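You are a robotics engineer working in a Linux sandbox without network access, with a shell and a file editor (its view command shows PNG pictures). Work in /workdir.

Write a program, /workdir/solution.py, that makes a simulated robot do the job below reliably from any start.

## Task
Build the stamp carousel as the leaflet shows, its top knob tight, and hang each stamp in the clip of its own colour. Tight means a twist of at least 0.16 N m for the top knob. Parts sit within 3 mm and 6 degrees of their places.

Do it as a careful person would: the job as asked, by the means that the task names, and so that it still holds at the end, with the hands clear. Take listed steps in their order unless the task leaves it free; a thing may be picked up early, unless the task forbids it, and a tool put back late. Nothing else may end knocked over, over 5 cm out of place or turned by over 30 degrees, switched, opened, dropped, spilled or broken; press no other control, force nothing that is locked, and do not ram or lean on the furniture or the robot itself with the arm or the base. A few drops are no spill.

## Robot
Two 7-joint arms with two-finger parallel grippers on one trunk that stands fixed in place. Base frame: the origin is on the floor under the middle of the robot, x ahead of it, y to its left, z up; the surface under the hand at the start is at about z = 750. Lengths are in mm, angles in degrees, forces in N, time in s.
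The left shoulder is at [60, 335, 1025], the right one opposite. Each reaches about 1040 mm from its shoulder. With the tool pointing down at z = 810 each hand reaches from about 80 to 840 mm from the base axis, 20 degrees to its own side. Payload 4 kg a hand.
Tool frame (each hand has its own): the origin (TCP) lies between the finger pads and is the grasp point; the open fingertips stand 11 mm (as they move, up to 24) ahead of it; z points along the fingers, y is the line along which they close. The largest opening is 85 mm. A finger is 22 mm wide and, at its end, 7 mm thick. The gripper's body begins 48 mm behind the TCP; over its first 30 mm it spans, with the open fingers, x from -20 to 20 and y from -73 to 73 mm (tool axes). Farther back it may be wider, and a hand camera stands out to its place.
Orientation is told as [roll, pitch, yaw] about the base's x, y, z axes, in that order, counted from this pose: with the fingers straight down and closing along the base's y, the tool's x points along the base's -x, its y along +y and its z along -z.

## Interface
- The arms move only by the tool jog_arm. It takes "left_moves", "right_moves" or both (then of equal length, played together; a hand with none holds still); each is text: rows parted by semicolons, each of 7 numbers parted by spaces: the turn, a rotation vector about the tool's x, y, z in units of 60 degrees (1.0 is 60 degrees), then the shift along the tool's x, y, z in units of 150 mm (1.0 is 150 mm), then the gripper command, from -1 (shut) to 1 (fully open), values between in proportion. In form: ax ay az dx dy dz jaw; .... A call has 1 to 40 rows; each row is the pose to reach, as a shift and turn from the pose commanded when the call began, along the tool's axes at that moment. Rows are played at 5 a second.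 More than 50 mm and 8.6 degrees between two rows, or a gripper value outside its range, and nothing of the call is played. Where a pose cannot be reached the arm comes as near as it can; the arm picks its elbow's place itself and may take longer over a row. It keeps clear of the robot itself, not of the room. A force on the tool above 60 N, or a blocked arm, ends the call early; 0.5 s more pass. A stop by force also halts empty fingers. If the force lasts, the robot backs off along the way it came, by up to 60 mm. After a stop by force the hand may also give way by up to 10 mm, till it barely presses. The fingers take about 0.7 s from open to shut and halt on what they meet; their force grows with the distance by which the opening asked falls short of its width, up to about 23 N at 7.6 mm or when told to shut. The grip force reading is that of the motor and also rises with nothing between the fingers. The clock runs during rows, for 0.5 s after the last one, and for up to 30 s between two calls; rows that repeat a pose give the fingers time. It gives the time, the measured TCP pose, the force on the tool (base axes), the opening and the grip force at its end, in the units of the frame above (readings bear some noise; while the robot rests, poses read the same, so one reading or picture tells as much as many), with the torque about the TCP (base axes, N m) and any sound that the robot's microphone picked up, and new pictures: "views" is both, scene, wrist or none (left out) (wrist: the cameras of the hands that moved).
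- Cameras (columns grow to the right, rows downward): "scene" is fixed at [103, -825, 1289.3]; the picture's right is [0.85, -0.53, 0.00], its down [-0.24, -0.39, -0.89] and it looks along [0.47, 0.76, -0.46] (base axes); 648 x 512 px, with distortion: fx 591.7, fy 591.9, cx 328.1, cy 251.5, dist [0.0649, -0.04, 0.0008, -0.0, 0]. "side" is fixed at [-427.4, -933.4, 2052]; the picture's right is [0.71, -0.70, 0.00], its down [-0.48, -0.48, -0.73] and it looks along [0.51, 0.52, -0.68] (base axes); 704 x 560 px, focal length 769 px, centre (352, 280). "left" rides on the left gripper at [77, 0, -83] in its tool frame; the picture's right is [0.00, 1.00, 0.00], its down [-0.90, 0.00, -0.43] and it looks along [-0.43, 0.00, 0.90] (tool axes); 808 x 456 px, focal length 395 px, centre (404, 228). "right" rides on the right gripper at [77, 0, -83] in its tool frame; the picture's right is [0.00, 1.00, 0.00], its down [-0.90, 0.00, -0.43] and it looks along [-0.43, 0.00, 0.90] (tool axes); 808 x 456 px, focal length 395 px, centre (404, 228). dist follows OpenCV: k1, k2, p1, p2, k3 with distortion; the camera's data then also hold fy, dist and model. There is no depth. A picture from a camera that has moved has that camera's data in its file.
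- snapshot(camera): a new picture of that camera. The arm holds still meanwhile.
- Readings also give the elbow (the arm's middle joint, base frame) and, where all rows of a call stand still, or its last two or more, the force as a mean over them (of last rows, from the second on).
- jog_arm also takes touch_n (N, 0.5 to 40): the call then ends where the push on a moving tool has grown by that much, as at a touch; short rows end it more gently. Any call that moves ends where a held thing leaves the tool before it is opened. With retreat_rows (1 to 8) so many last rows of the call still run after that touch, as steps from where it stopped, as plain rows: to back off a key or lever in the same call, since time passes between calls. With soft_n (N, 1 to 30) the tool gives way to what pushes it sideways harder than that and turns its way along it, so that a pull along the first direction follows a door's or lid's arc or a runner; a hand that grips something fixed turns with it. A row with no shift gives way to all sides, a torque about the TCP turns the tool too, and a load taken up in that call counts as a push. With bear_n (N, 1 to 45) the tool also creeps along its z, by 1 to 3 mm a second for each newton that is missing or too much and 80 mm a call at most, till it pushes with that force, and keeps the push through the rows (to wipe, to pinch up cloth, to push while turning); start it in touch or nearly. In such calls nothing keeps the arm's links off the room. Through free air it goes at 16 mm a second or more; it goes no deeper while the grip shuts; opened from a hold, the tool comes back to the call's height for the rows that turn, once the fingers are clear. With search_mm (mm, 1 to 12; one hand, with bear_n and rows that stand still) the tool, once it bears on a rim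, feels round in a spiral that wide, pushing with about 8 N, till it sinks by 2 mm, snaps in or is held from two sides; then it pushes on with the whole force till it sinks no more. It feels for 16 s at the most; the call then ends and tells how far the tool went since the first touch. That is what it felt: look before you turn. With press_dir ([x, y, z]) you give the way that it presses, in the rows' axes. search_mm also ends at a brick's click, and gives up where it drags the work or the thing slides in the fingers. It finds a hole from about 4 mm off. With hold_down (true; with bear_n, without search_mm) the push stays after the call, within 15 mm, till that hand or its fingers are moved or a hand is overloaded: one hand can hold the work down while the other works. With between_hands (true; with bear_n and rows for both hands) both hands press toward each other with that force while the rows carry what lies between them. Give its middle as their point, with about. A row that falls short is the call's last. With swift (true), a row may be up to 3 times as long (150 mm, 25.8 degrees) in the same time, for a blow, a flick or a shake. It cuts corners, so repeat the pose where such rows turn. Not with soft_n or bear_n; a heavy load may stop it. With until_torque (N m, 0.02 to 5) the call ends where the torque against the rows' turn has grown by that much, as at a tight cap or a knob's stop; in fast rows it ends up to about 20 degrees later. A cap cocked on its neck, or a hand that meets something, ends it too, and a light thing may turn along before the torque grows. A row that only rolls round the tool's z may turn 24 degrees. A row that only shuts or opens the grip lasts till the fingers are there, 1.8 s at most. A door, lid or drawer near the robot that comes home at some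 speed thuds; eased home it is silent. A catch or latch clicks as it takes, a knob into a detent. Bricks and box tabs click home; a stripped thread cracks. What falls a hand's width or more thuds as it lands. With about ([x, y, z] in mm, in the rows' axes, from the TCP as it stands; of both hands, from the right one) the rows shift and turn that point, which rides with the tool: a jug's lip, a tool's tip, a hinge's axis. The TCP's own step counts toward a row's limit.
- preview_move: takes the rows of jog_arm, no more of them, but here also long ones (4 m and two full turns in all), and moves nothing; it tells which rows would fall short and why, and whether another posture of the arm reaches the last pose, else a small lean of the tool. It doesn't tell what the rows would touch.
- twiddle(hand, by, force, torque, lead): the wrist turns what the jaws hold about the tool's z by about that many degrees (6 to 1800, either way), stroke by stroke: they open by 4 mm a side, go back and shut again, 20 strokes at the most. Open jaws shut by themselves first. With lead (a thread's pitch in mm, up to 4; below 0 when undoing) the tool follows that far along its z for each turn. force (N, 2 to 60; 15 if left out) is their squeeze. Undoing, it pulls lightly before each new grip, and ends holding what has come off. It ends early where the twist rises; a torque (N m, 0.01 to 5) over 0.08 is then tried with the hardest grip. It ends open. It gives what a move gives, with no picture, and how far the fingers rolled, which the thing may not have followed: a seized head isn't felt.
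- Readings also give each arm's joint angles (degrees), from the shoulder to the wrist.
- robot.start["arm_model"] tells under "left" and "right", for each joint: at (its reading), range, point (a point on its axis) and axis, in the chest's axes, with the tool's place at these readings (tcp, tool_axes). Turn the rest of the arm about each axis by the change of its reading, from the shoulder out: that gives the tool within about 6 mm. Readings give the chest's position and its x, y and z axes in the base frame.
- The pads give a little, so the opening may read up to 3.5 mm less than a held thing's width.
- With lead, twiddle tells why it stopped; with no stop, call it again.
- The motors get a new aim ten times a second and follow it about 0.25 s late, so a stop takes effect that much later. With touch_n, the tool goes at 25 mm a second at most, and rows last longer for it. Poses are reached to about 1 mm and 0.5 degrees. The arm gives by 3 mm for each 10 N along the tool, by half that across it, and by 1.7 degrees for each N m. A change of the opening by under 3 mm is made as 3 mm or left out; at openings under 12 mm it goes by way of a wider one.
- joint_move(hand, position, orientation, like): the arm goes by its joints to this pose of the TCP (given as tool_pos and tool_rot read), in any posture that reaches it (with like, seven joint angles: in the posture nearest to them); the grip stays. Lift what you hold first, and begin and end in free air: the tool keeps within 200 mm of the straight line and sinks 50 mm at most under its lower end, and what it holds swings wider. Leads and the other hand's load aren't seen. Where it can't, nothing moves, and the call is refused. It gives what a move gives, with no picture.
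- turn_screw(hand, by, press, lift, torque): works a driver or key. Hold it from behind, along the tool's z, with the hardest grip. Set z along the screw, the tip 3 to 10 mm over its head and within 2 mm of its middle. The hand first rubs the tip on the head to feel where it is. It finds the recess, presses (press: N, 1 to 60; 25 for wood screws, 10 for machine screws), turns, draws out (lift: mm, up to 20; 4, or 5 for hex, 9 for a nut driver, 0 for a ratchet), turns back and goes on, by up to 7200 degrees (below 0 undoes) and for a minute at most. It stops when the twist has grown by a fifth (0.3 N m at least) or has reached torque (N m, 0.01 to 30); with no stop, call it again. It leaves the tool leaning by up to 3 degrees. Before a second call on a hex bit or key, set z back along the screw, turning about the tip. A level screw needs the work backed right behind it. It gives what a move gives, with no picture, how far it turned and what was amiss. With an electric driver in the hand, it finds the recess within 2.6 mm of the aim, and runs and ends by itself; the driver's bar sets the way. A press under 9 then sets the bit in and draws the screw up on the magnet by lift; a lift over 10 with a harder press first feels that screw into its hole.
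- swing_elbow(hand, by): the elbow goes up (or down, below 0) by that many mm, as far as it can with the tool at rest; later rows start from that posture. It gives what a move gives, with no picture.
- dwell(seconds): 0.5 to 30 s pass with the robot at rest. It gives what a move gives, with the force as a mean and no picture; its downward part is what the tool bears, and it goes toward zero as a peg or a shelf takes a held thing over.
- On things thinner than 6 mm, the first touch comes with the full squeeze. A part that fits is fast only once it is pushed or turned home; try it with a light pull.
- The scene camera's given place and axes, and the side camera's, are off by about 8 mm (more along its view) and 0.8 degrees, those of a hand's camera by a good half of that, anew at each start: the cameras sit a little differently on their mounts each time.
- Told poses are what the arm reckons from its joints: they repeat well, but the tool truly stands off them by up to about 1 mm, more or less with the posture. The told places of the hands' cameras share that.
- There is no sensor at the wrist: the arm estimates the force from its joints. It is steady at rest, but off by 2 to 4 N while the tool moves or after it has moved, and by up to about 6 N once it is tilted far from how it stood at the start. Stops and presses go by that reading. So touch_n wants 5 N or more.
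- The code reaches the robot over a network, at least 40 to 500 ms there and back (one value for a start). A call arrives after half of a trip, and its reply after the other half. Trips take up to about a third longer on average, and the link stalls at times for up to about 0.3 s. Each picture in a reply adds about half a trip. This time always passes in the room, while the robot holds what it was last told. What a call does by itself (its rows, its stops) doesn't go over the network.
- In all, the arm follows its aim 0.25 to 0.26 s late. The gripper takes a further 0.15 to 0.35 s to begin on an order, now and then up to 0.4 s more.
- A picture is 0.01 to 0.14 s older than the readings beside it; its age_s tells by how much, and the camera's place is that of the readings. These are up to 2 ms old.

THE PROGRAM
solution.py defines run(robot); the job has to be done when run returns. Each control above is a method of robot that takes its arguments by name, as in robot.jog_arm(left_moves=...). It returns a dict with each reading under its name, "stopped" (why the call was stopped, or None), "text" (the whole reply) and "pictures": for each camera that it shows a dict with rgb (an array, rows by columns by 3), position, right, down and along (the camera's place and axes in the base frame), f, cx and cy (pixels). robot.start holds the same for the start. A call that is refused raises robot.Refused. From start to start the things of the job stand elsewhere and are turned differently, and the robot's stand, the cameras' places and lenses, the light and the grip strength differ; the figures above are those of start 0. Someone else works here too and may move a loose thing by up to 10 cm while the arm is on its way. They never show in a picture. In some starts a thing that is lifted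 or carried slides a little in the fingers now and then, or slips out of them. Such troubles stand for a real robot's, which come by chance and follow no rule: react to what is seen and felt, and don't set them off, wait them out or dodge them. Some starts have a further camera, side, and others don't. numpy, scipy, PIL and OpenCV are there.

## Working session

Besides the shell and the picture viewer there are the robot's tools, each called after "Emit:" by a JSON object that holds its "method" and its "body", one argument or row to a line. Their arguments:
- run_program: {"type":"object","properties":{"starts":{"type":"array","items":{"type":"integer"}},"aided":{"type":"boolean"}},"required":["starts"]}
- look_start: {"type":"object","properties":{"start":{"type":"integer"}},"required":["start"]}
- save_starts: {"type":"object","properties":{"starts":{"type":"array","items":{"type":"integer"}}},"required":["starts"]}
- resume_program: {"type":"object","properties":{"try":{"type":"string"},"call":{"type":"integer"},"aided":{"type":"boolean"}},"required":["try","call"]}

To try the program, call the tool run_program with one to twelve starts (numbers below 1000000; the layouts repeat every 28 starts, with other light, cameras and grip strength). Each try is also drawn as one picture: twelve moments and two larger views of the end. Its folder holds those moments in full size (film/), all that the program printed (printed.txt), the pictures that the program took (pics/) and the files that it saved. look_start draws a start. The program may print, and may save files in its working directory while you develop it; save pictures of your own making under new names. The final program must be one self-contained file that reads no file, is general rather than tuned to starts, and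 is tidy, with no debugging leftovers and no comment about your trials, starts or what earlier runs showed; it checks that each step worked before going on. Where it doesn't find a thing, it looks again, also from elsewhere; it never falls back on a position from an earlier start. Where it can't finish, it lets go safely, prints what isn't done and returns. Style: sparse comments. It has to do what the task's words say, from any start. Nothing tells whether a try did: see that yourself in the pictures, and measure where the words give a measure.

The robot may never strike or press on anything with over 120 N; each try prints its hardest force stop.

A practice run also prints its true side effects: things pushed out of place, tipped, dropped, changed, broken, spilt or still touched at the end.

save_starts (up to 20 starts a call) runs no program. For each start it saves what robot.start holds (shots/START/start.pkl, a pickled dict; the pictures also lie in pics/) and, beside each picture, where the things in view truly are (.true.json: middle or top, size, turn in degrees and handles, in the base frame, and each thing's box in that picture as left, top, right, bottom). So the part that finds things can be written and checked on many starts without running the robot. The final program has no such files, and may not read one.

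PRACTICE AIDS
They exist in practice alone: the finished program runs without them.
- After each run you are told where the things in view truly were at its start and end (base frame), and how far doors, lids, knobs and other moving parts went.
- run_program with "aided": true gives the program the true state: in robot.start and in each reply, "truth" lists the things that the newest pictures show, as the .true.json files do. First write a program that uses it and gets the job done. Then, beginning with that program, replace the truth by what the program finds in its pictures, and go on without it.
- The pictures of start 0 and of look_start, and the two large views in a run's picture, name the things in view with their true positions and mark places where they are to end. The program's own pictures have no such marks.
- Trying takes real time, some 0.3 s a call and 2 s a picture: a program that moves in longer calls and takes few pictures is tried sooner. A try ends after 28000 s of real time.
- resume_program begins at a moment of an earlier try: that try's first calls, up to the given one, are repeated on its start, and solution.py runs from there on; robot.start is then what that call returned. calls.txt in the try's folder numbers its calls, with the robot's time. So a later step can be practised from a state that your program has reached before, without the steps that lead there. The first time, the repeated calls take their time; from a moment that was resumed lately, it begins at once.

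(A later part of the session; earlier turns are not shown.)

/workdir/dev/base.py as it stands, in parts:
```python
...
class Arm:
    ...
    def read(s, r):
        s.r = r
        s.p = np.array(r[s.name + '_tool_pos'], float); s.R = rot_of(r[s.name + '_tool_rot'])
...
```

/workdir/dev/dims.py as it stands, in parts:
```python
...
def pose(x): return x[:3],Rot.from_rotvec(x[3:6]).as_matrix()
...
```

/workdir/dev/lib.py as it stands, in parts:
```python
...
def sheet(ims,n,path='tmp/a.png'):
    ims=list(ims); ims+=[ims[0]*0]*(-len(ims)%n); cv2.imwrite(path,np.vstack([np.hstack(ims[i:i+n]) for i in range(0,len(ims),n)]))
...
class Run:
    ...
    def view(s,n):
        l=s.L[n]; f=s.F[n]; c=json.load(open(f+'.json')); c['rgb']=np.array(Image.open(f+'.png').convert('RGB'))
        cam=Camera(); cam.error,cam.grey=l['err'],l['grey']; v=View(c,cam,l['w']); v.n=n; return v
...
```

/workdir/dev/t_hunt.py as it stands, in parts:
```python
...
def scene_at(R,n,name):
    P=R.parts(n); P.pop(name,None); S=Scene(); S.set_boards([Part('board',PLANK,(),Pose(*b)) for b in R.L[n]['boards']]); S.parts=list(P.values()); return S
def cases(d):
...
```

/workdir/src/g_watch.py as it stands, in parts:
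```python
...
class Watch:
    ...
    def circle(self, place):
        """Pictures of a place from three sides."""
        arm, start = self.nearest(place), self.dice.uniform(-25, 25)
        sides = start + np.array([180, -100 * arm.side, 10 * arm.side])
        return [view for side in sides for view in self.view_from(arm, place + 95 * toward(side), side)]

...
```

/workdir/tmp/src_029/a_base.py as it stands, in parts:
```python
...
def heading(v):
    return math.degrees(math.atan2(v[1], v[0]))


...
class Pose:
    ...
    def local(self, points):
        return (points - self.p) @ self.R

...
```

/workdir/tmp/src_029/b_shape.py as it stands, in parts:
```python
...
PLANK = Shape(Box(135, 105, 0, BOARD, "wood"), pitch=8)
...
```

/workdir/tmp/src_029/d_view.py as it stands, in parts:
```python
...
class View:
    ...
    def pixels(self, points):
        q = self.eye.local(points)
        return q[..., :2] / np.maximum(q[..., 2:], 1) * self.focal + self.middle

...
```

```bash
cd /workdir; cat dev/t_hunt.py; cat dev/lib.py; cat dev/inj2.py; cat dev/dbg.py
```

```text
# python dev/t_hunt.py run[,run] [show]  -> repeats every search of the logged hunts and compares with the logged truth
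exec(open('/workdir/dev/lib.py').read())
def scene_at(R,n,name):
    P=R.parts(n); P.pop(name,None); S=Scene(); S.set_boards([Part('board',PLANK,(),Pose(*b)) for b in R.L[n]['boards']]); S.parts=list(P.values()); return S
def cases(d):
    R=Run(d); group=None; start=None; out=[]; n=0
    for l in open(R.d+'/log.txt'):
        if l.startswith('#'): n=int(l[1:].split()[0]); start=n if start is None else start
        if l.startswith('=='): start=None; group=None
        m=re.match(r'    found (.*?) (NOT|\[).*\[\((\d+), \[([^\]]*)\], (\w+)\)\]',l)
        if l.startswith('    foot'): group=[k for k in R.L if start is not None and start<=k<=n+2]; start=None
        if m and group: out.append((m[1],group,np.array(eval(m[4])),m[2]!='NOT'))
    return R,out
if __name__=='__main__':
    ims=[]
    for d in sys.argv[1].split(','):
        R,C=cases(d); done={}
        for name,ns,truth,was in C:
            key=(name,tuple(truth)); done[key]=done.get(key,0)+1
            if done[key]>(3 if 'all' not in sys.argv else 99) or len(sys.argv)>2 and sys.argv[2] not in name+'all': continue
            V=[R.view(n) for n in ns]; S=scene_at(R,ns[-1],name); p={k.name:k for k in kit()}[name]; t=time.time(); sc,p.pose=find(p,V,S)
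            off=np.linalg.norm(p.centre-truth) if p.pose else 999; vis=len(best_views(truth,V,9))
            print(d,ns[0],len(ns),name,truth,'vis',vis,'%.2f'%sc,'OK' if off<6 else 'wrong',p.pose and (p.centre,'lean %.0f'%lean(p.pose.R)),'%.1fs'%(time.time()-t),flush=True)
            if p.pose and (off>6 and sc>0.5): ims+=([crop(v,[p]+S.parts,220) for v in best_views(p.centre,V,3)]+[np.zeros((220,220,3),np.uint8)]*3)[:3]
    if ims: sheet(ims,6)
import pickle,time,glob,json,sys,os,re
os.chdir('/workdir')
for _f in sorted(glob.glob('src/[a-y]_*.py')): exec(compile(open(_f).read(),_f,'exec'))
np.set_printoptions(precision=2,suppress=True,linewidth=170)
def survey_dir(s): return sorted(glob.glob(f'runs/00[67]_start{s}'))[-1]
LAY=[0,3,7,10,11,13,17,19,20,21,23,26]
def load_views(s):
    L=pickle.load(open(survey_dir(s)+'/log.pkl','rb')); C={'left':Camera(),'right':Camera()}
    V=[View(c,C[h],w) for h,c,w in L]
    for v,(h,c,w) in zip(V,L): v.hand=h
    return V,C
def truth_of(s):
    T={}
    for f in glob.glob(f'shots/{s}/pics/*.true.json'):
        for t in json.load(open(f))['things']:
            if 'centre' in t: T[(t['name'],tuple(t['centre']))]=t
    return list(T.values())
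def crop(v,parts,size=200,half=None,at=None,gamma=.7):
    U=[v.pixels(p.pose(outline(p,v)[0])) for p in parts]; U=np.vstack(U) if U else np.zeros((0,2))
    c=v.pixels(parts[0].centre if at is None else at)
    if half is None: half=parts[0].shape.radius*1.15
    h=half*v.focal/max(v.eye.local(parts[0].centre if at is None else at)[2],30); s=size/2/h
    A=np.array([[s,0,size/2-c[0]*s],[0,s,size/2-c[1]*s]])
    im=cv2.warpAffine((255*(v.rgb/255.)**gamma).astype(np.uint8),A,(size,size),flags=cv2.INTER_CUBIC)
    for u in U@A[:,:2].T+A[:,2]:
        if (u>=0).all() and (u<size-1).all(): im[int(u[1]+.5):int(u[1]+.5)+1+(size>250),int(u[0]+.5):int(u[0]+.5)+1+(size>250)]=(0,255,0)
    return im[...,::-1].copy()
def sheet(ims,n,path='tmp/a.png'):
    ims=list(ims); ims+=[ims[0]*0]*(-len(ims)%n); cv2.imwrite(path,np.vstack([np.hstack(ims[i:i+n]) for i in range(0,len(ims),n)]))
def match(p,T):
    key={'knob':'knob','first sleeve':'sleeve','second sleeve':'sleeve','large wheel':'large clip','small wheel':'small clip','foot':'foot','board':'board'}.get(p.name,p.name.split()[0]+' hand')
    c=[t for t in T if key in t['name']]
    if not c: return None
    return min(c,key=lambda t:np.linalg.norm(p.centre-t['centre']))
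def load_found(s,views=False):
    L,cal=pickle.load(open(f'tmp/found{s}.pkl','rb')); K={p.name:p for p in kit()}; P=[];B=[]
    for n,p,R in L:
        if n=='board': B.append(Part(n,PLANK,(),Pose(p,R)))
        elif n=='foot': P.append(Part(n,FOOT,(),Pose(p,R)))
        else: P.append(K[n].at(Pose(p,R)))
    if not views: return P,B
    V,C=load_views(s)
    for h in C: C[h].error,C[h].grey=cal[h]
    for v in V: v.remount()
    return P,B,V
from PIL import Image
class Run:
    def __init__(s,d):
        s.d='runs/'+d if os.path.isdir('runs/'+d) else sorted(glob.glob(f'runs/{d}*'))[-1]; s.L={l['n']:l for l in pickle.load(open(s.d+'/looks.pkl','rb'))}
        s.F=dict(zip(s.L,[f[:-4] for f in sorted(glob.glob(s.d+'/pics/*.png'),key=lambda f:int(os.path.basename(f).split('_')[0])) if '/000_' not in f]))
    def view(s,n):
        l=s.L[n]; f=s.F[n]; c=json.load(open(f+'.json')); c['rgb']=np.array(Image.open(f+'.png').convert('RGB'))
        cam=Camera(); cam.error,cam.grey=l['err'],l['grey']; v=View(c,cam,l['w']); v.n=n; return v
    def parts(s,n):
        K={p.name:p for p in kit()+[Part('foot',FOOT)]}; l=s.L[n]; out={}
        for k,(p,R,m,there) in l['parts'].items():
            K[k].pose=Pose(p,R); K[k].mounted=m
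            if there: out[k]=K[k]
        return out
    def held(s,n,v):
        h=s.L[n]['held']
        if h: return {p.name:p for p in kit()+[Part('foot',FOOT)]}[h[0]].at(v.tool@Pose(h[1],h[2]))
def job_at(run,n,lay=None):
    """A dry job in the state of that look."""
    lay=int(run.d.split('start')[-1])%28 if lay is None else lay
    rb=Fake(lay); job=Job(rb); rb.bind(job); l=run.L[n]
    job.scene.set_boards([Part('board',PLANK,(),Pose(p,R)) for p,R in l['boards']]); job.scene.parts=[]
    for k,(p,R,m,there) in l['parts'].items():
        part=job.foot if k=='foot' else job.parts[k]; part.pose,part.mounted=Pose(p,R),m
        if there: job.scene.add(part)
    job.site=job.foot.pose.p
    return job


INJ = dict(rng=None, left=["pink stamp", "teal stamp", "orange stamp", "purple stamp", "knob", "second sleeve", "red stamp"])
def _drop(job, arm, goal):
    if INJ["rng"] is None: INJ["rng"] = np.random.default_rng(int(abs(job.arms[0].first.tool.p).sum() * 10))
    r = INJ["rng"]
    if arm.held.name in INJ["left"]:
        INJ["left"].remove(arm.held.name)
        arm.slide(goal(r)); part, arm.held = arm.held, None; arm.jaws(arm.grip.width + 9); part.pose = arm.tool @ arm.grip.pose
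        log("INJ drop", part.name, part.centre); raise Mishap("test drop of the " + part.name)
def _hang(self, arm, _f=Job.hang):
    way = [arm.grip.tool(p) for p in self.clip_way(arm.held)]
    _drop(self, arm, lambda r: arm.aim + (way[0].p - arm.aim.p) * r.uniform(0, 1) + (way[1].p - way[0].p) * r.uniform(0, 0.2))
    return _f(self, arm)
def _lower(self, arm, pose, _f=Job.lower):
    _drop(self, arm, lambda r: arm.aim + r.uniform(3, 30) * toward(r.uniform(0, 360)))
    return _f(self, arm, pose)
Job.hang, Job.lower = _hang, _lower


import os, pickle, time, traceback
W0 = os.times().elapsed
np.set_printoptions(precision=1, suppress=True, linewidth=200, legacy="1.25")
LOG = open("log.txt", "w"); ST = dict(t=0, n=0, job=None, looks=[]); SHOTS = []; TRUTH = {}
def true_of(p): return [v for k, v in TRUTH.items() if {"knob": "knob", "first": "sleeve0", "second": "sleeve0", "large": "large clip", "small": "small clip"}.get(p.name.split()[0], p.name.split()[0] + " hand") in k]
def log(*a): LOG.write(" ".join(map(str, a)) + "\n"); LOG.flush()
def wrapm(cls, name, before=None, after=None):
    f = getattr(cls, name)
    def g(self, *a, **k):
        c = before(self, *a, **k) if before else None
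        try: r = f(self, *a, **k)
        except Trouble as e:
            if not hasattr(e, "seen"): e.seen = 1; log("!! %s: %s" % (name, e))
            raise
        if after: after(self, r, c, *a, **k)
        return r
    setattr(cls, name, g)
class Spy:
    def __init__(s, r): s.r, s.start, s.Refused = r, r.start, r.Refused
    def __getattr__(s, n):
        def g(**k):
            try: r = getattr(s.r, n)(**k)
            except s.Refused as e: log("REFUSED", n, e, *([np.array(ST["r"][k["hand"] + "_joint angles"]), np.array(k["like"])] if n == "joint_move" else [])); raise
            for t in r.get("truth") or []:
                if "centre" in t: TRUTH[t["name"] + ("" if "sleeve" not in t["name"] else str(int(t["centre"][2] > 790 and math.dist(t["centre"][:2], ST["job"].foot.pose.p[:2]) < 9)) if ST["job"].foot.pose else "")] = (ST["n"], t["centre"], t.get("tilt"))
            ST["n"] += 1; ST["t"] = r.get("time", ST["t"]); ST["op"] = n[:4] + "".join(" %s%s" % (q[:2], k[q]) for q in ("touch_n", "bear_n") if q in k); ST["r"] = r
            if n == "twiddle": log("#%d %.0f twiddle" % (ST["n"], ST["t"]), r["fingers rolled"], r["stopped"], r[k["hand"] + "_tool_pos"], r[k["hand"] + "_grip_width"])
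            return r
        return g
def _settle(self, reply, goal, _f=Arm.settle):
    try: return _f(self, reply, goal)
    finally:
        m = goal.offset(self.tool)
        log("#%d %.0f %s %s %s miss %s %.1f F%s w%.1f %s" % (ST["n"], ST["t"], self.name[0], ST["op"], goal.p, m[:3], np.linalg.norm(m[3:]), self.force.round().astype(int), self.width, (reply["stopped"] or "")[:60]))
Arm.settle = _settle
def state(job): return {p.name: (p.pose.p, p.pose.R, p.mounted, p in job.scene.parts) for p in [job.foot, *job.parts.values()] if p.pose is not None}
def _look(self, v, c):
    self.last = v; v.n = ST["n"]; j = ST["job"]
    ST["looks"].append(dict(n=v.n, arm=self.name, w=self.width, err=self.camera.error, grey=self.camera.grey, parts=state(j), boards=[(b.pose.p, b.pose.R) for b in j.scene.boards],
                            held=self.held and (self.held.name, self.grip.pose.p, self.grip.pose.R, self.grip.waist, self.grip.width)))
    pickle.dump(ST["looks"], open("looks.pkl", "wb"))
wrapm(Arm, "look", None, _look)
def crop(v, parts, size=200, half=None, at=None, text=""):
    U = np.vstack([v.pixels(p.pose(outline(p, v, parts)[0])) for p in parts])
    at = parts[0].centre if at is None else at; c = v.pixels(at)
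    h = (half or parts[0].shape.radius * 1.2) * v.focal / max(v.eye.local(at)[2], 30); s = size / 2 / h
    A = np.array([[s, 0, size / 2 - c[0] * s], [0, s, size / 2 - c[1] * s]])
    im = cv2.warpAffine((255 * (v.rgb / 255.) ** .7).astype(np.uint8), A, (size, size), flags=cv2.INTER_CUBIC)
    for u in U @ A[:, :2].T + A[:, 2]:
        if (u >= 0).all() and (u < size - 1).all(): im[int(u[1] + .5), int(u[0] + .5)] = (0, 255, 0)
    cv2.putText(im, "%d %s" % (getattr(v, "n", 0), text), (2, 12), 0, .42, (255, 255, 0)); SHOTS.append(im[..., ::-1].copy())
    k = (len(SHOTS) - 1) // 40; ims = SHOTS[40 * k:]; ims = ims + [SHOTS[0] * 0] * (-len(ims) % 8)
    cv2.imwrite("fits%d.png" % k, np.vstack([np.hstack(ims[i:i + 8]) for i in range(0, len(ims), 8)]))
def _hold(self, r, g, arm, view):
    s = agreement(arm.held, [view]); w = arm.grip.waist
    log("    hold", arm.held.name, r, "%.2f" % s, arm.grip.pose(w) - g(w), g.offset(arm.grip.pose)[3:], "label %.2f" % arm.held.label); crop(view, [arm.held], text="hold %.2f" % s)
wrapm(Watch, "check_hold", lambda s, arm, view: arm.grip.pose, _hold)
def _car(self, r, p, views):
    o = self.scene.parts + [a.held for a in self.arms if a.held]
    log("    foot", r, "%.2f" % agreement(self.foot, views, o), self.foot.pose.p, p.offset(self.foot.pose)[:3], *["| %s %.2f yaw %.1f lean %.1f" % (w.name[0], agreement(w, views, o), heading(w.pose.R[:, 0]), lean(w.pose.R)) for w in self.mounted() if is_wheel(w)])
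    crop(views[0], [self.foot] + self.mounted() + [a.held for a in self.arms if a.held], half=95, at=self.foot.pose.p + 90 * UP, text="foot")
wrapm(Watch, "check_carousel", lambda s, v: s.foot.pose, _car)
wrapm(Watch, "seen_seated", None, lambda s, r, c, part, views: log("    seated", part.name, r, "%.2f" % agreement(part, views, s.scene.parts), part.pose.p, "lean %.1f yaw %.1f" % (lean(part.pose.R), heading(part.pose.R[:, 0]))))
wrapm(Watch, "seek", lambda s, v: s.missing(), lambda s, r, c, v: [log("    found", p.name, *((p.centre, "lean %.0f yaw %.0f %.2f label %.2f" % (lean(p.pose.R), heading(p.pose.R[:, 0]), agreement(p, best_views(p.centre, v, 5), s.scene.parts), p.label)) if p in s.scene.parts else ["NOT"]), true_of(p) or "") for p in c])
wrapm(Watch, "doubted", None, lambda s, r, c, v, parts: r and log("    doubted", [p.name for p in r]))
wrapm(Watch, "survey", None, lambda s, r, c: log("    cal", [a.camera.error.round(2).tolist() for a in s.arms], "foot", s.foot.pose.p, "cloth", len(s.scene.cloth)))
wrapm(Job, "pick", lambda s, part, route, grip: log("== pick", part.name, route.arm.name, "lean %.0f tilt %.0f cam %.0f %s" % (lean(part.pose.R), grip.tilt(), heading(route.goal.R[:, 0]), "" if grip.firm else "PINCH"), part.centre) or part.pose,
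      lambda s, r, p, part, route, grip: (log("    moved", p.offset(part.pose)), crop(r.last, [part], text="pick")))
for _n in "put_down", "move_foot", "hunt", "find_carousel", "inspect", "finish", "slip_on", "screw_on", "hang", "approach", "make_room", "drag", "prepare", "tighten":
    wrapm(Job, _n, lambda s, *a, _n=_n: log("== %s" % _n, "cpu %.0f wall %.0f" % (time.process_time(), os.times().elapsed - W0)))
wrapm(Job, "__init__", lambda s, r: ST.update(job=s))
_run = run
def run(robot):
    try: _run(Spy(robot))
    except Exception: log(traceback.format_exc()); raise
    finally: log("END t %.0f calls %d cpu %.0f wall %.0f" % (ST["t"], ST["n"], time.process_time(), os.times().elapsed - W0))
def _sw(self, r, c, goal, posture):
    if abs(self.joints - posture).max() > 12 and r: log("    POSTURE", self.joints, posture)
wrapm(Arm, "swing", None, _sw)
wrapm(Arm, "steer", None, lambda s, r, c, goal, posture: log("    STEER", r, s.joints, posture))
```

```bash
cd /workdir; export OMP_NUM_THREADS=1 OPENBLAS_NUM_THREADS=1; cat > tmp/q.py <<'E'
exec(open('/workdir/dev/t_hunt.py').read().split("if __name__")[0])
for d in ['031_start80','031_start62']:
    R,C=cases(d)
    C=[c for c in C if c[0]=='second sleeve']
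    print(d,len(C))
    name,ns,truth,was=C[0]
    S=scene_at(R,ns[-1],name)
    print([ (b.pose.p,heading(b.pose.R[:,0])) for b in S.boards],truth, [b.pose.local(truth) for b in S.boards])
    for i,c in enumerate(C): print(i,c[1][0],len(c[1]),c[2],c[3])
E
python tmp/q.py; grep -n "found second" runs/031_start80*/log.txt | head -30
```

```text
031_start80 27
[(array([ 555.94, -364.48,  748.82]), 0.03241395759651754), (array([567.63, 180.73, 748.56]), -11.205030182812175)] [448.  68. 764.] [array([-107.7 ,  432.56,   14.74]), array([ -95.45, -133.83,   15.41])]
0 340 3 [448.  68. 764.] False
1 346 6 [448.  68. 764.] True
2 358 3 [448.  68. 764.] True
3 364 3 [448.  68. 764.] True
4 386 3 [431. 155. 758.] False
5 392 6 [431. 155. 758.] False
6 406 6 [431. 155. 758.] False
7 418 3 [431. 155. 758.] False
8 425 3 [431. 155. 758.] False
9 432 3 [431. 155. 758.] False
10 439 3 [431. 155. 758.] False
11 453 3 [431. 155. 758.] True
12 471 3 [428. 152. 758.] True
13 489 3 [433. 156. 759.] True
14 508 3 [435. 158. 758.] True
15 527 3 [437. 161. 758.] False
16 533 6 [437. 161. 758.] False
17 547 6 [437. 161. 758.] False
18 559 3 [437. 161. 758.] False
19 566 3 [437. 161. 758.] False
20 573 3 [437. 161. 758.] False
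21 580 3 [437. 161. 758.] False
22 594 3 [437. 161. 758.] True
23 612 3 [400. 115. 758.] True
24 631 3 [406. 124. 758.] True
25 650 3 [412. 135. 758.] True
26 668 3 [409. 130. 758.] True
031_start62 12
[(array([474.85, 239.18, 749.27]), 12.784988139615068), (array([ 450.59, -281.59,  748.57]), -1.0499873229683443)] [366.  20. 758.] [array([-154.67, -189.67,    8.32]), array([-90.11, 300.  ,   9.08])]
0 279 3 [366.  20. 758.] False
1 285 6 [366.  20. 758.] False
2 299 6 [366.  20. 758.] False
3 311 3 [366.  20. 758.] False
4 318 3 [366.  20. 758.] False
5 325 3 [366.  20. 758.] False
6 332 3 [366.  20. 758.] False
7 350 3 [366.  20. 758.] False
8 356 6 [366.  20. 758.] False
9 369 6 [366.  20. 758.] True
10 397 3 [320.  99. 758.] True
11 425 3 [410. 159. 784.] True
27:    found second sleeve [483.7 137.1 783.5] lean 0 yaw -1 0.86 label 0.00 
415:    found second sleeve NOT [(343, [448.0, 68.0, 764.0], 103)]
424:    found second sleeve [448.6  68.7 763.7] lean 103 yaw -63 0.71 label 0.00 [(355, [448.0, 68.0, 764.0], 103)]
433:    found second sleeve [448.5  68.7 763.5] lean 102 yaw -27 0.68 label 0.00 [(361, [448.0, 68.0, 764.0], 103)]
442:    found second sleeve [446.4  70.  768.3] lean 90 yaw -43 0.57 label 0.00 [(367, [448.0, 68.0, 764.0], 103)]
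466:    found second sleeve NOT [(389, [431.0, 155.0, 758.0], 90)]
474:    found second sleeve NOT [(401, [431.0, 155.0, 758.0], 90)]
484:    found second sleeve NOT [(415, [431.0, 155.0, 758.0], 90)]
489:    found second sleeve NOT [(421, [431.0, 155.0, 758.0], 90)]
495:    found second sleeve NOT [(428, [431.0, 155.0, 758.0], 90)]
501:    found second sleeve NOT [(435, [431.0, 155.0, 758.0], 90)]
507:    found second sleeve NOT [(442, [431.0, 155.0, 758.0], 90)]
521:    found second sleeve [435.  158.7 769.3] lean 93 yaw 18 0.62 label 0.00 [(456, [431.0, 155.0, 758.0], 90)]
540:    found second sleeve [432.6 155.2 766.9] lean 90 yaw -17 0.57 label 0.00 [(474, [428.0, 152.0, 758.0], 90)]
559:    found second sleeve [435.8 157.4 766.9] lean 90 yaw 132 0.61 label 0.00 [(492, [433.0, 156.0, 759.0], 90)]
579:    found second sleeve [437.8 160.5 766.9] lean 90 yaw 134 0.57 label 0.00 [(511, [435.0, 158.0, 758.0], 90)]
599:    found second sleeve NOT [(530, [437.0, 161.0, 758.0], 90)]
607:    found second sleeve NOT [(542, [437.0, 161.0, 758.0], 90)]
617:    found second sleeve NOT [(556, [437.0, 161.0, 758.0], 90)]
622:    found second sleeve NOT [(562, [437.0, 161.0, 758.0], 90)]
628:    found second sleeve NOT [(569, [437.0, 161.0, 758.0], 90)]
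634:    found second sleeve NOT [(576, [437.0, 161.0, 758.0], 90)]
640:    found second sleeve NOT [(583, [437.0, 161.0, 758.0], 90)]
654:    found second sleeve [440.5 163.8 767. ] lean 90 yaw 138 0.61 label 0.00 [(597, [437.0, 161.0, 758.0], 90)]
673:    found second sleeve [401.  116.3 766.9] lean 90 yaw 155 0.57 label 0.00 [(615, [400.0, 115.0, 758.0], 90)]
693:    found second sleeve [406.7 123.1 766.9] lean 90 yaw 142 0.57 label 0.00 [(634, [406.0, 124.0, 758.0], 90)]
713:    found second sleeve [411.9 133.2 766.9] lean 90 yaw 138 0.61 label 0.00 [(653, [412.0, 135.0, 758.0], 90)]
732:    found second sleeve [408.5 128.3 766.9] lean 90 yaw 152 0.58 label 0.00 [(671, [409.0, 130.0, 758.0], 90)]
```

```bash
cd /workdir; export OMP_NUM_THREADS=1 OPENBLAS_NUM_THREADS=1; cat > tmp/q.py <<'E'
exec(open('/workdir/dev/t_hunt.py').read().split("if __name__")[0])
R,C=cases('031_start80')
C=[c for c in C if c[0]=='second sleeve']
ims=[]
for i in 4,5:
    name,ns,truth,was=C[i]
    S=scene_at(R,ns[-1],name)
    for n in ns[:3]:
        v=R.view(n); im=v.rgb.copy()
        for b in S.boards:
            for u in v.pixels(b.pose(PLANK.points)):
                if np.isfinite(u).all(): cv2.circle(im,(int(u[0]),int(u[1])),1,(0,255,0),-1)
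        u=v.pixels(truth); cv2.circle(im,(int(u[0]),int(u[1])),3,(255,0,0),-1)
        ims.append(im[...,::-1])
sheet(ims,2)
E
python tmp/q.py; grep -i board runs/031_start80*/*.txt | head; grep -n "PLANK" src/b_shape.py; grep -i '"board\|board"' -A3 shots/24/pics/000_scene.true.json | head -40
```

```text
150:PLANK = Shape(Box(135, 105, 0, BOARD, "wood"), pitch=8)
{"time_s": 0.0, "things": [{"name": "carousel foot", "centre": [672.0, -53.0, 834.0], "size": [120.0, 120.0, 168.0], "yaw": -99.0, "tilt": 0, "foot_top_z": [750.0, 917.0], "box": [307, 209, 361, 293]}, {"name": "spindle sleeve", "centre": [483.0, 137.0, 784.0], "size": [18.0, 18.0, 52.0], "yaw": 68.0, "tilt": 0, "foot_top_z": [758.0, 810.0], "box": [218, 240, 227, 264]}, {"name": "large clip wheel", "centre": [666.0, 226.0, 766.0], "size": [148.0, 148.0, 17.0], "yaw": 61.0, "tilt": 0, "foot_top_z": [758.0, 775.0], "box": [250, 221, 309, 246]}, {"name": "red handled stamp", "centre": [390.0, 245.0, 762.0], "size": [47.0, 25.0, 60.0], "yaw": 95.0, "tilt": 87, "foot_top_z": [748.0, 776.0], "box": [157, 242, 186, 258]}, {"name": "yellow handled stamp", "centre": [539.0, 264.0, 788.0], "size": [47.0, 25.0, 60.0], "yaw": -16.0, "tilt": 0, "foot_top_z": [758.0, 818.0], "box": [218, 215, 237, 240]}, {"name": "green handled stamp", "centre": [415.0, 173.0, 785.0], "size": [47.0, 25.0, 60.0], "yaw": -29.0, "tilt": 17, "foot_top_z": [749.0, 822.0], "box": [179, 238, 203, 266]}, {"name": "blue handled stamp", "centre": [479.0, 35.0, 762.0], "size": [47.0, 25.0, 60.0], "yaw": 19.0, "tilt": 87, "foot_top_z": [748.0, 776.0], "box": [220, 268, 249, 287]}, {"name": "spindle sleeve", "centre": [482.0, -356.0, 784.0], "size": [18.0, 18.0, 52.0], "yaw": 56.0, "tilt": 0, "foot_top_z": [758.0, 810.0], "box": [313, 342, 325, 373]},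 {"name": "small clip wheel", "centre": [678.0, -413.0, 766.0], "size": [100.0, 100.0, 17.0], "yaw": -118.0, "tilt": 0, "foot_top_z": [758.0, 775.0], "box": [403, 340, 461, 373]}, {"name": "pink handled stamp", "centre": [408.0, -243.0, 775.0], "size": [25.0, 25.0, 51.0], "yaw": -174.0, "tilt": 0, "foot_top_z": [750.0, 801.0], "box": [245, 326, 264, 357]}, {"name": "orange handled stamp", "centre": [533.0, -418.0, 783.0], "size": [25.0, 25.0, 51.0], "yaw": 146.0, "tilt": 0, "foot_top_z": [758.0, 809.0], "box": [356, 352, 370, 382]}, {"name": "teal handled stamp", "centre": [501.0, -469.0, 783.0], "size": [25.0, 25.0, 51.0], "yaw": 156.0, "tilt": 0, "foot_top_z": [758.0, 809.0], "box": [353, 373, 370, 407]}, {"name": "purple handled stamp", "centre": [688.0, -264.0, 783.0], "size": [25.0, 25.0, 51.0], "yaw": -17.0, "tilt": 0, "foot_top_z": [758.0, 809.0], "box": [384, 294, 400, 321]}, {"name": "top knob", "centre": [528.0, -303.0, 772.0], "size": [30.0, 30.0, 29.0], "yaw": -42.0, "tilt": 0, "foot_top_z": [758.0, 787.0], "box": [320, 332, 337, 351]}, {"name": "large stamp board", "centre": [567.0, 180.0, 754.0], "size": [210.0, 270.0, 8.0], "yaw": -101.0, "tilt": 0, "foot_top_z": [750.0, 758.0], "box": [190, 226, 315, 277]}, {"name": "small stamp board", "centre": [555.0, -365.0, 754.0], "size": [210.0, 270.0, 8.0], "yaw": -90.0, "tilt": 0, "foot_top_z": [750.0, 758.0], "box": [265, 319, 457, 421]}]}
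```

View /workdir/tmp/a.png

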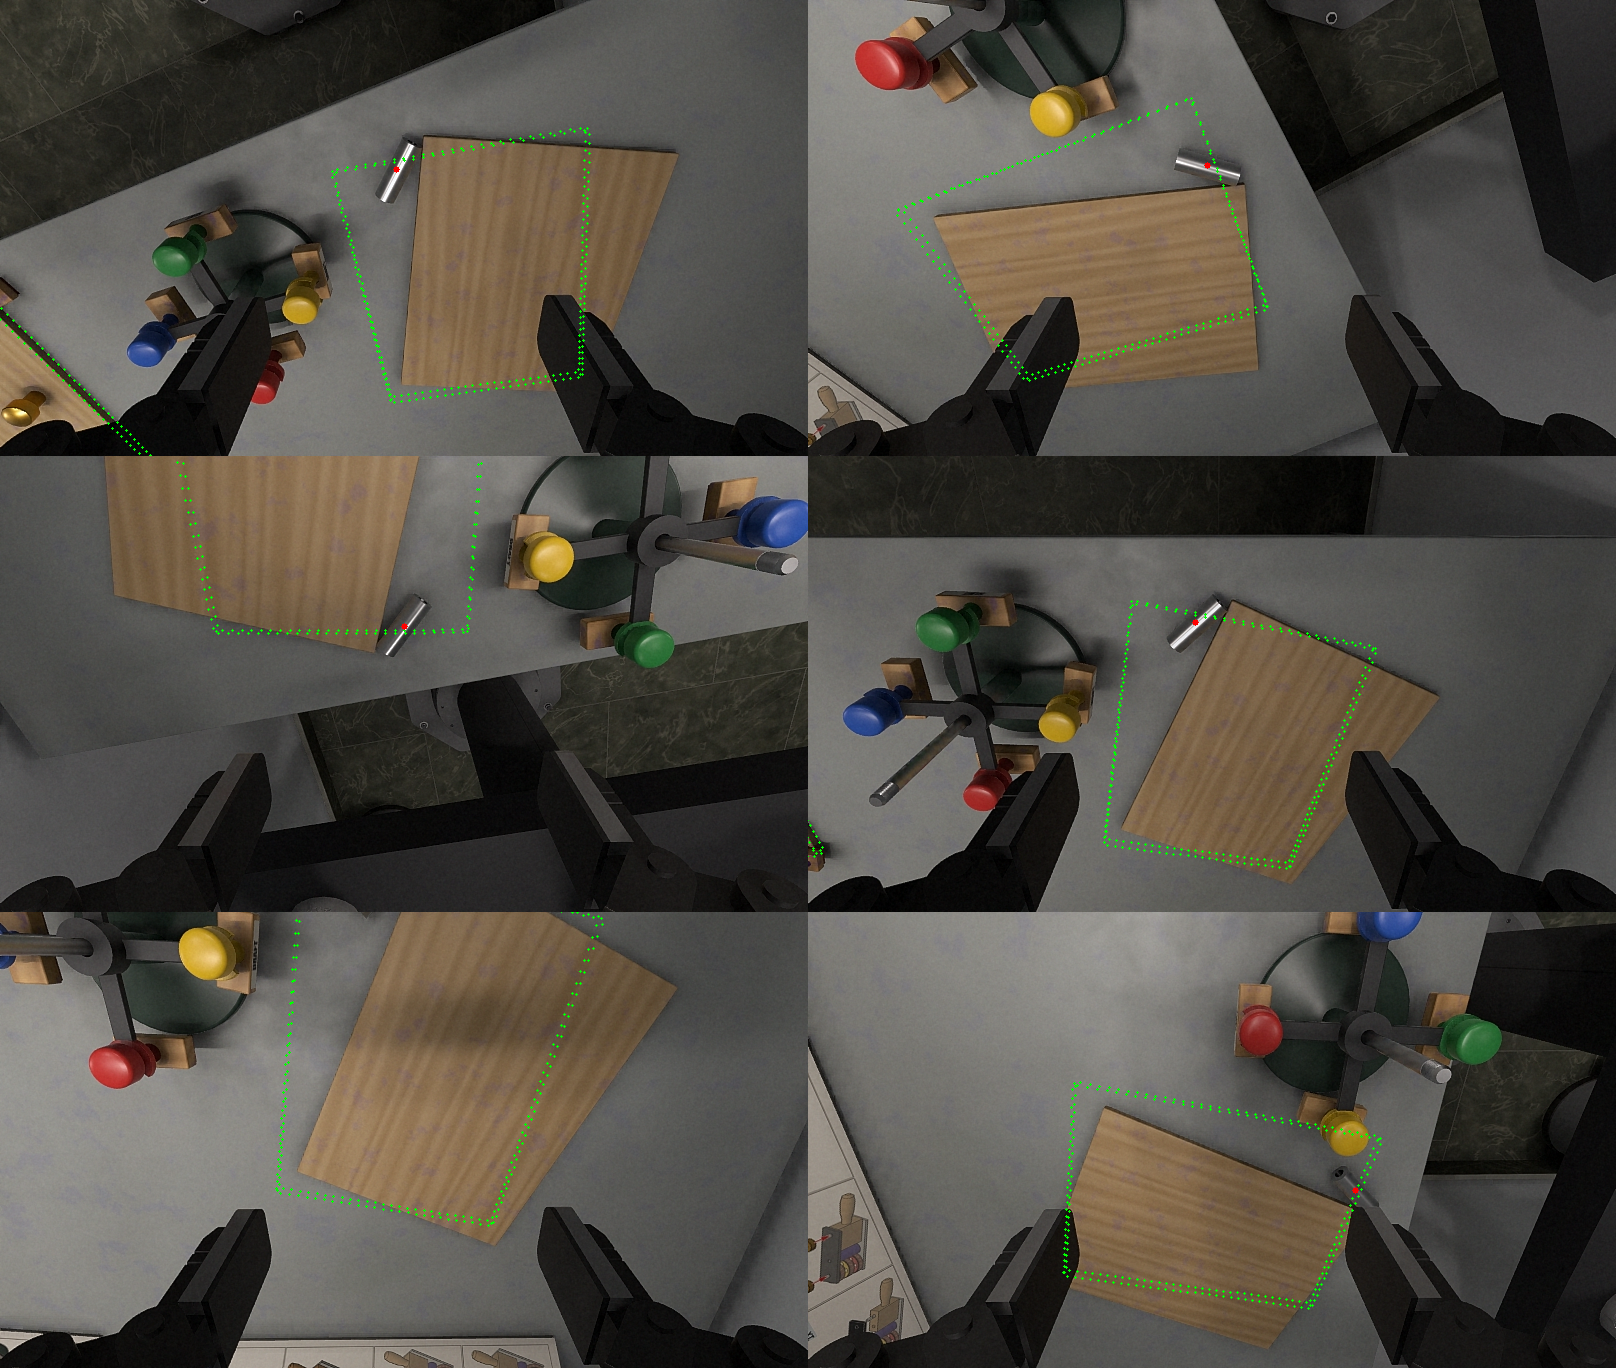

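```bash
cd /workdir; ls runs/031_start80*; sed -n 405,470p runs/031_start80*/log.txt; cat runs/031_start80*/printed.txt | tail -30
```

```text
calls.txt
film
film.png
fits0.png
fits1.png
fits2.png
log.txt
looks.pkl
pics
printed.txt
solution.py
INJ drop second sleeve [468.5  13.7 962. ]
!! slip_on: test drop of the second sleeve
== hunt cpu 56 wall 1036
#337 601 r join [ 287.9 -335.  1080. ] miss [-0.4 -0.3  0.1] 0.2 F[0 0 0] w27.2 
#338 609 l join [450.6  15.6 982. ] miss [-0.2 -0.1 -0.2] 0.2 F[-1  0  1] w34.4 
#339 611 l jog_ [450.6  15.6 982. ] miss [-0.2  0.1  0.1] 0.2 F[-1  0  1] w85.1 
#341 616 l join [463.5  -3.6 982. ] miss [-0.  -0.5 -0.5] 0.2 F[0 1 0] w85.1 
#343 622 l join [486.5  14.9 982. ] miss [ 0.1 -0.1 -0.3] 0.2 F[0 1 0] w85.1 
    foot True 0.77 [475.2  -0.7 749.6] [ 0.6 -0.8 -1.2] | l 0.76 yaw -2.7 lean 0.1
    seated second sleeve False 0.11 [468.5  13.7 936. ] lean 0.0 yaw 131.0
    found second sleeve NOT [(343, [448.0, 68.0, 764.0], 103)]
#345 637 l join [397.2 153.1 982. ] miss [ 0.2 -0.2  0.8] 0.4 F[ 0  1 -1] w85.1 
#347 639 l join [537.2 153.1 982. ] miss [ 0.4  0.1 -0. ] 0.2 F[0 0 1] w85.1 
#349 645 l join [550.2  20.1 982. ] miss [ 0.3  0.5 -0.1] 0.4 F[-1  0  0] w85.1 
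#351 647 l join [550.2 190.1 982. ] miss [-0.2  0.2  0.9] 0.1 F[-1 -1  0] w85.1 
#353 652 l join [661.3 153.7 982. ] miss [-0.  -0.1 -0. ] 0.3 F[-1  0  0] w85.1 
#355 657 l join [550.2 226.1 982. ] miss [ 0.  -0.1  0.2] 0.2 F[ 0 -1  1] w85.1 
    foot True 0.75 [475.1  -0.5 749.7] [-0.1  0.3  0. ] | l 0.79 yaw -2.6 lean 0.2
    seated second sleeve False 0.20 [468.5  13.7 936. ] lean 0.0 yaw 131.0
    found second sleeve [448.6  68.7 763.7] lean 103 yaw -63 0.71 label 0.00 [(355, [448.0, 68.0, 764.0], 103)]
== make_room cpu 63 wall 1120
== drag cpu 69 wall 1126
!! make_room: there is no way to take the second sleeve
== hunt cpu 83 wall 1140
#357 694 l join [430.6  67.6 982. ] miss [-0.2  0.2 -0.3] 0.3 F[0 0 0] w85.1 
#359 699 l join [446.5  50.8 982. ] miss [ 0.2  0.7 -0. ] 0.2 F[-1  0 -1] w85.1 
#361 705 l join [466.1  72.9 982. ] miss [-0.3  0.4 -0. ] 0.3 F[-2  0  0] w85.1 
    foot True 0.76 [475.   -0.7 749.7] [-0.1 -0.2 -0. ] | l 0.75 yaw -2.6 lean 0.3
    found second sleeve [448.5  68.7 763.5] lean 102 yaw -27 0.68 label 0.00 [(361, [448.0, 68.0, 764.0], 103)]
== make_room cpu 87 wall 1191
== drag cpu 92 wall 1196
!! make_room: there is no way to take the second sleeve
== hunt cpu 105 wall 1210
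#363 739 l join [431.8  75.3 982. ] miss [ 0.1  0.1 -0. ] 0.2 F[0 2 0] w85.1 
#365 743 l join [439.1  53.4 982. ] miss [0.1 0.5 0.1] 0.2 F[0 0 0] w85.1 
#367 750 l join [466.1  65.  982. ] miss [0.2 0.  0.3] 0.1 F[-1  1  0] w85.1 
    foot True 0.75 [475.   -0.6 749.7] [-0.   0.1  0.1] | l 0.74 yaw -2.6 lean 0.3
    found second sleeve [446.4  70.  768.3] lean 90 yaw -43 0.57 label 0.00 [(367, [448.0, 68.0, 764.0], 103)]
== make_room cpu 110 wall 1268
== drag cpu 120 wall 1278
== pick second sleeve right lean 90 tilt -90 cam 135 PINCH [446.4  70.  768.7]
#369 781 l join [ 288.   333.1 1080. ] miss [-0.3 -0.1  0.3] 0.1 F[0 0 0] w85.1 
#370 786 r join [432.4  82.8 907.6] miss [-0.4 -0.  -0. ] 0.2 F[-1 -1 -1] w27.2 
#372 788 r jog_ [432.4  82.8 832.1] miss [-0.  -0.2  0.2] 0.3 F[ 0  1 -1] w43.1 
#373 788 r jog_ [432.4  82.8 832.1] miss [-0.  -0.1  0.4] 0.2 F[ 0  1 -1] w43.1 
#375 790 r jog_ [434.3  83.  811.6] miss [-0.3 -0.  -0.5] 0.2 F[-1  0 -1] w43.1 
#376 791 r jog_ to10 [434.3  82.7 786.6] miss [ 0.1  0.1 -0.1] 0.2 F[-1  1  0] w43.1 
#377 793 r jog_ [434.3  82.7 786.6] miss [0.1 0.1 0.1] 0.2 F[-1  1  1] w16.8 
    moved [ 2.2 -0.  -0.6 -0.6 -0.2 -2.2]
#378 797 r jog_ to10 [419.6 166.4 789.6] miss [-0.  -0.1  0. ] 0.3 F[ 0 -3  0] w16.8 
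#379 798 r jog_ to10 [418.7 171.3 789.6] miss [-0.3  0.4  0.2] 0.3 F[ 0 -3  0] w16.8 
#380 799 r jog_ to6 [418.7 171.3 786.6] miss [0.  0.2 0.4] 0.2 F[ 0 -2  0] w16.8 
#381 800 r jog_ [418.7 171.3 786.6] miss [0.  0.2 0.4] 0.2 F[ 0 -2  0] w25.5 
#382 801 r jog_ [418.6 171.8 831.6] miss [-0.6  0.5  0.1] 0.2 F[-1 -1 -1] w25.5 
== hunt cpu 134 wall 1348
#383 802 r jog_ [418.6 171.8 864.9] miss [-0.   0.1  1.1] 0.2 F[0 0 0] w25.5 
#384 807 r join [ 287.9 -335.  1080. ] miss [ 0.  -0.3  0.4] 0.4 F[0 0 0] w25.5 
#385 816 l join [415.6 164.4 982. ] miss [ 0.2 -0.1  0.1] 0.2 F[1 2 0] w85.1 
#387 819 l join [423.2 142.6 982. ] miss [ 0.2  0.3 -0.2] 0.2 F[-1  1 -1] w85.1 
#389 826 l join [450.1 154.7 982. ] miss [-0.4 -0.3 -0.3] 0.3 F[-1  1  0] w85.1 
    foot True 0.70 [474.8  -1.  749.6] [-0.2 -0.4 -0.1] | l 0.75 yaw -2.6 lean 0.1
    found second sleeve NOT [(389, [431.0, 155.0, 758.0], 90)]
#391 840 l join [416.4 166.  982. ] miss [ 0.  -0.5  0.3] 0.3 F[1 1 0] w85.1 
#393 842 l join [556.4 166.  982. ] miss [ 0.1  0.3 -0.1] 0.3 F[0 1 0] w85.1 
#395 848 l join [569.4  33.  982. ] miss [-0.1 -0.2 -0.4] 0.3 F[0 0 0] w85.1 
#397 850 l join [569.4 203.  982. ] miss [-0.2 -0.1  0.4] 0.1 F[0 0 0] w85.1 
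test drop of the red stamp
test drop of the second sleeve
there is no way to take the second sleeve
there is no way to take the second sleeve
the second sleeve was not found
the second sleeve could not be taken
the second sleeve could not be taken
the second sleeve could not be taken
the second sleeve could not be taken
the second sleeve was not found
the second sleeve could not be taken
the second sleeve could not be taken
the second sleeve could not be taken
the second sleeve could not be taken
the second sleeve could not be taken
the second sleeve could not be mounted
Not done: the small wheel is not in its place; the pink stamp is not in its place; the orange stamp is not in its place; the teal stamp is not in its place; the purple stamp is not in its place; the knob is not in its place; the second sleeve is not in its place; the knob is not tight
```

```bash
cd /workdir; export OMP_NUM_THREADS=1 OPENBLAS_NUM_THREADS=1; cat > tmp/q.py <<'E'
exec(open('/workdir/dev/lib.py').read())
R=Run('031_start80')
ims=[]
N=[n for n in R.L if 325<n<392]
print(N)
for n in N[:20]:
    v=R.view(n); im=v.rgb.copy()
    for b in R.L[n]['boards']:
        for u in v.pixels(Pose(*b)(PLANK.points)):
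            if np.isfinite(u).all() and abs(u).max()<3000: cv2.circle(im,(int(u[0]),int(u[1])),2,(0,255,0),-1)
    cv2.putText(im,str(n),(5,30),0,1,(255,255,0),2)
    ims.append(cv2.resize(im[...,::-1],None,fx=.5,fy=.5,interpolation=cv2.INTER_AREA))
sheet(ims,4)
E
python tmp/q.py
```

```text
[329, 332, 334, 340, 342, 344, 346, 348, 350, 352, 354, 356, 358, 360, 362, 364, 366, 368, 371, 374, 386, 388, 390]
```

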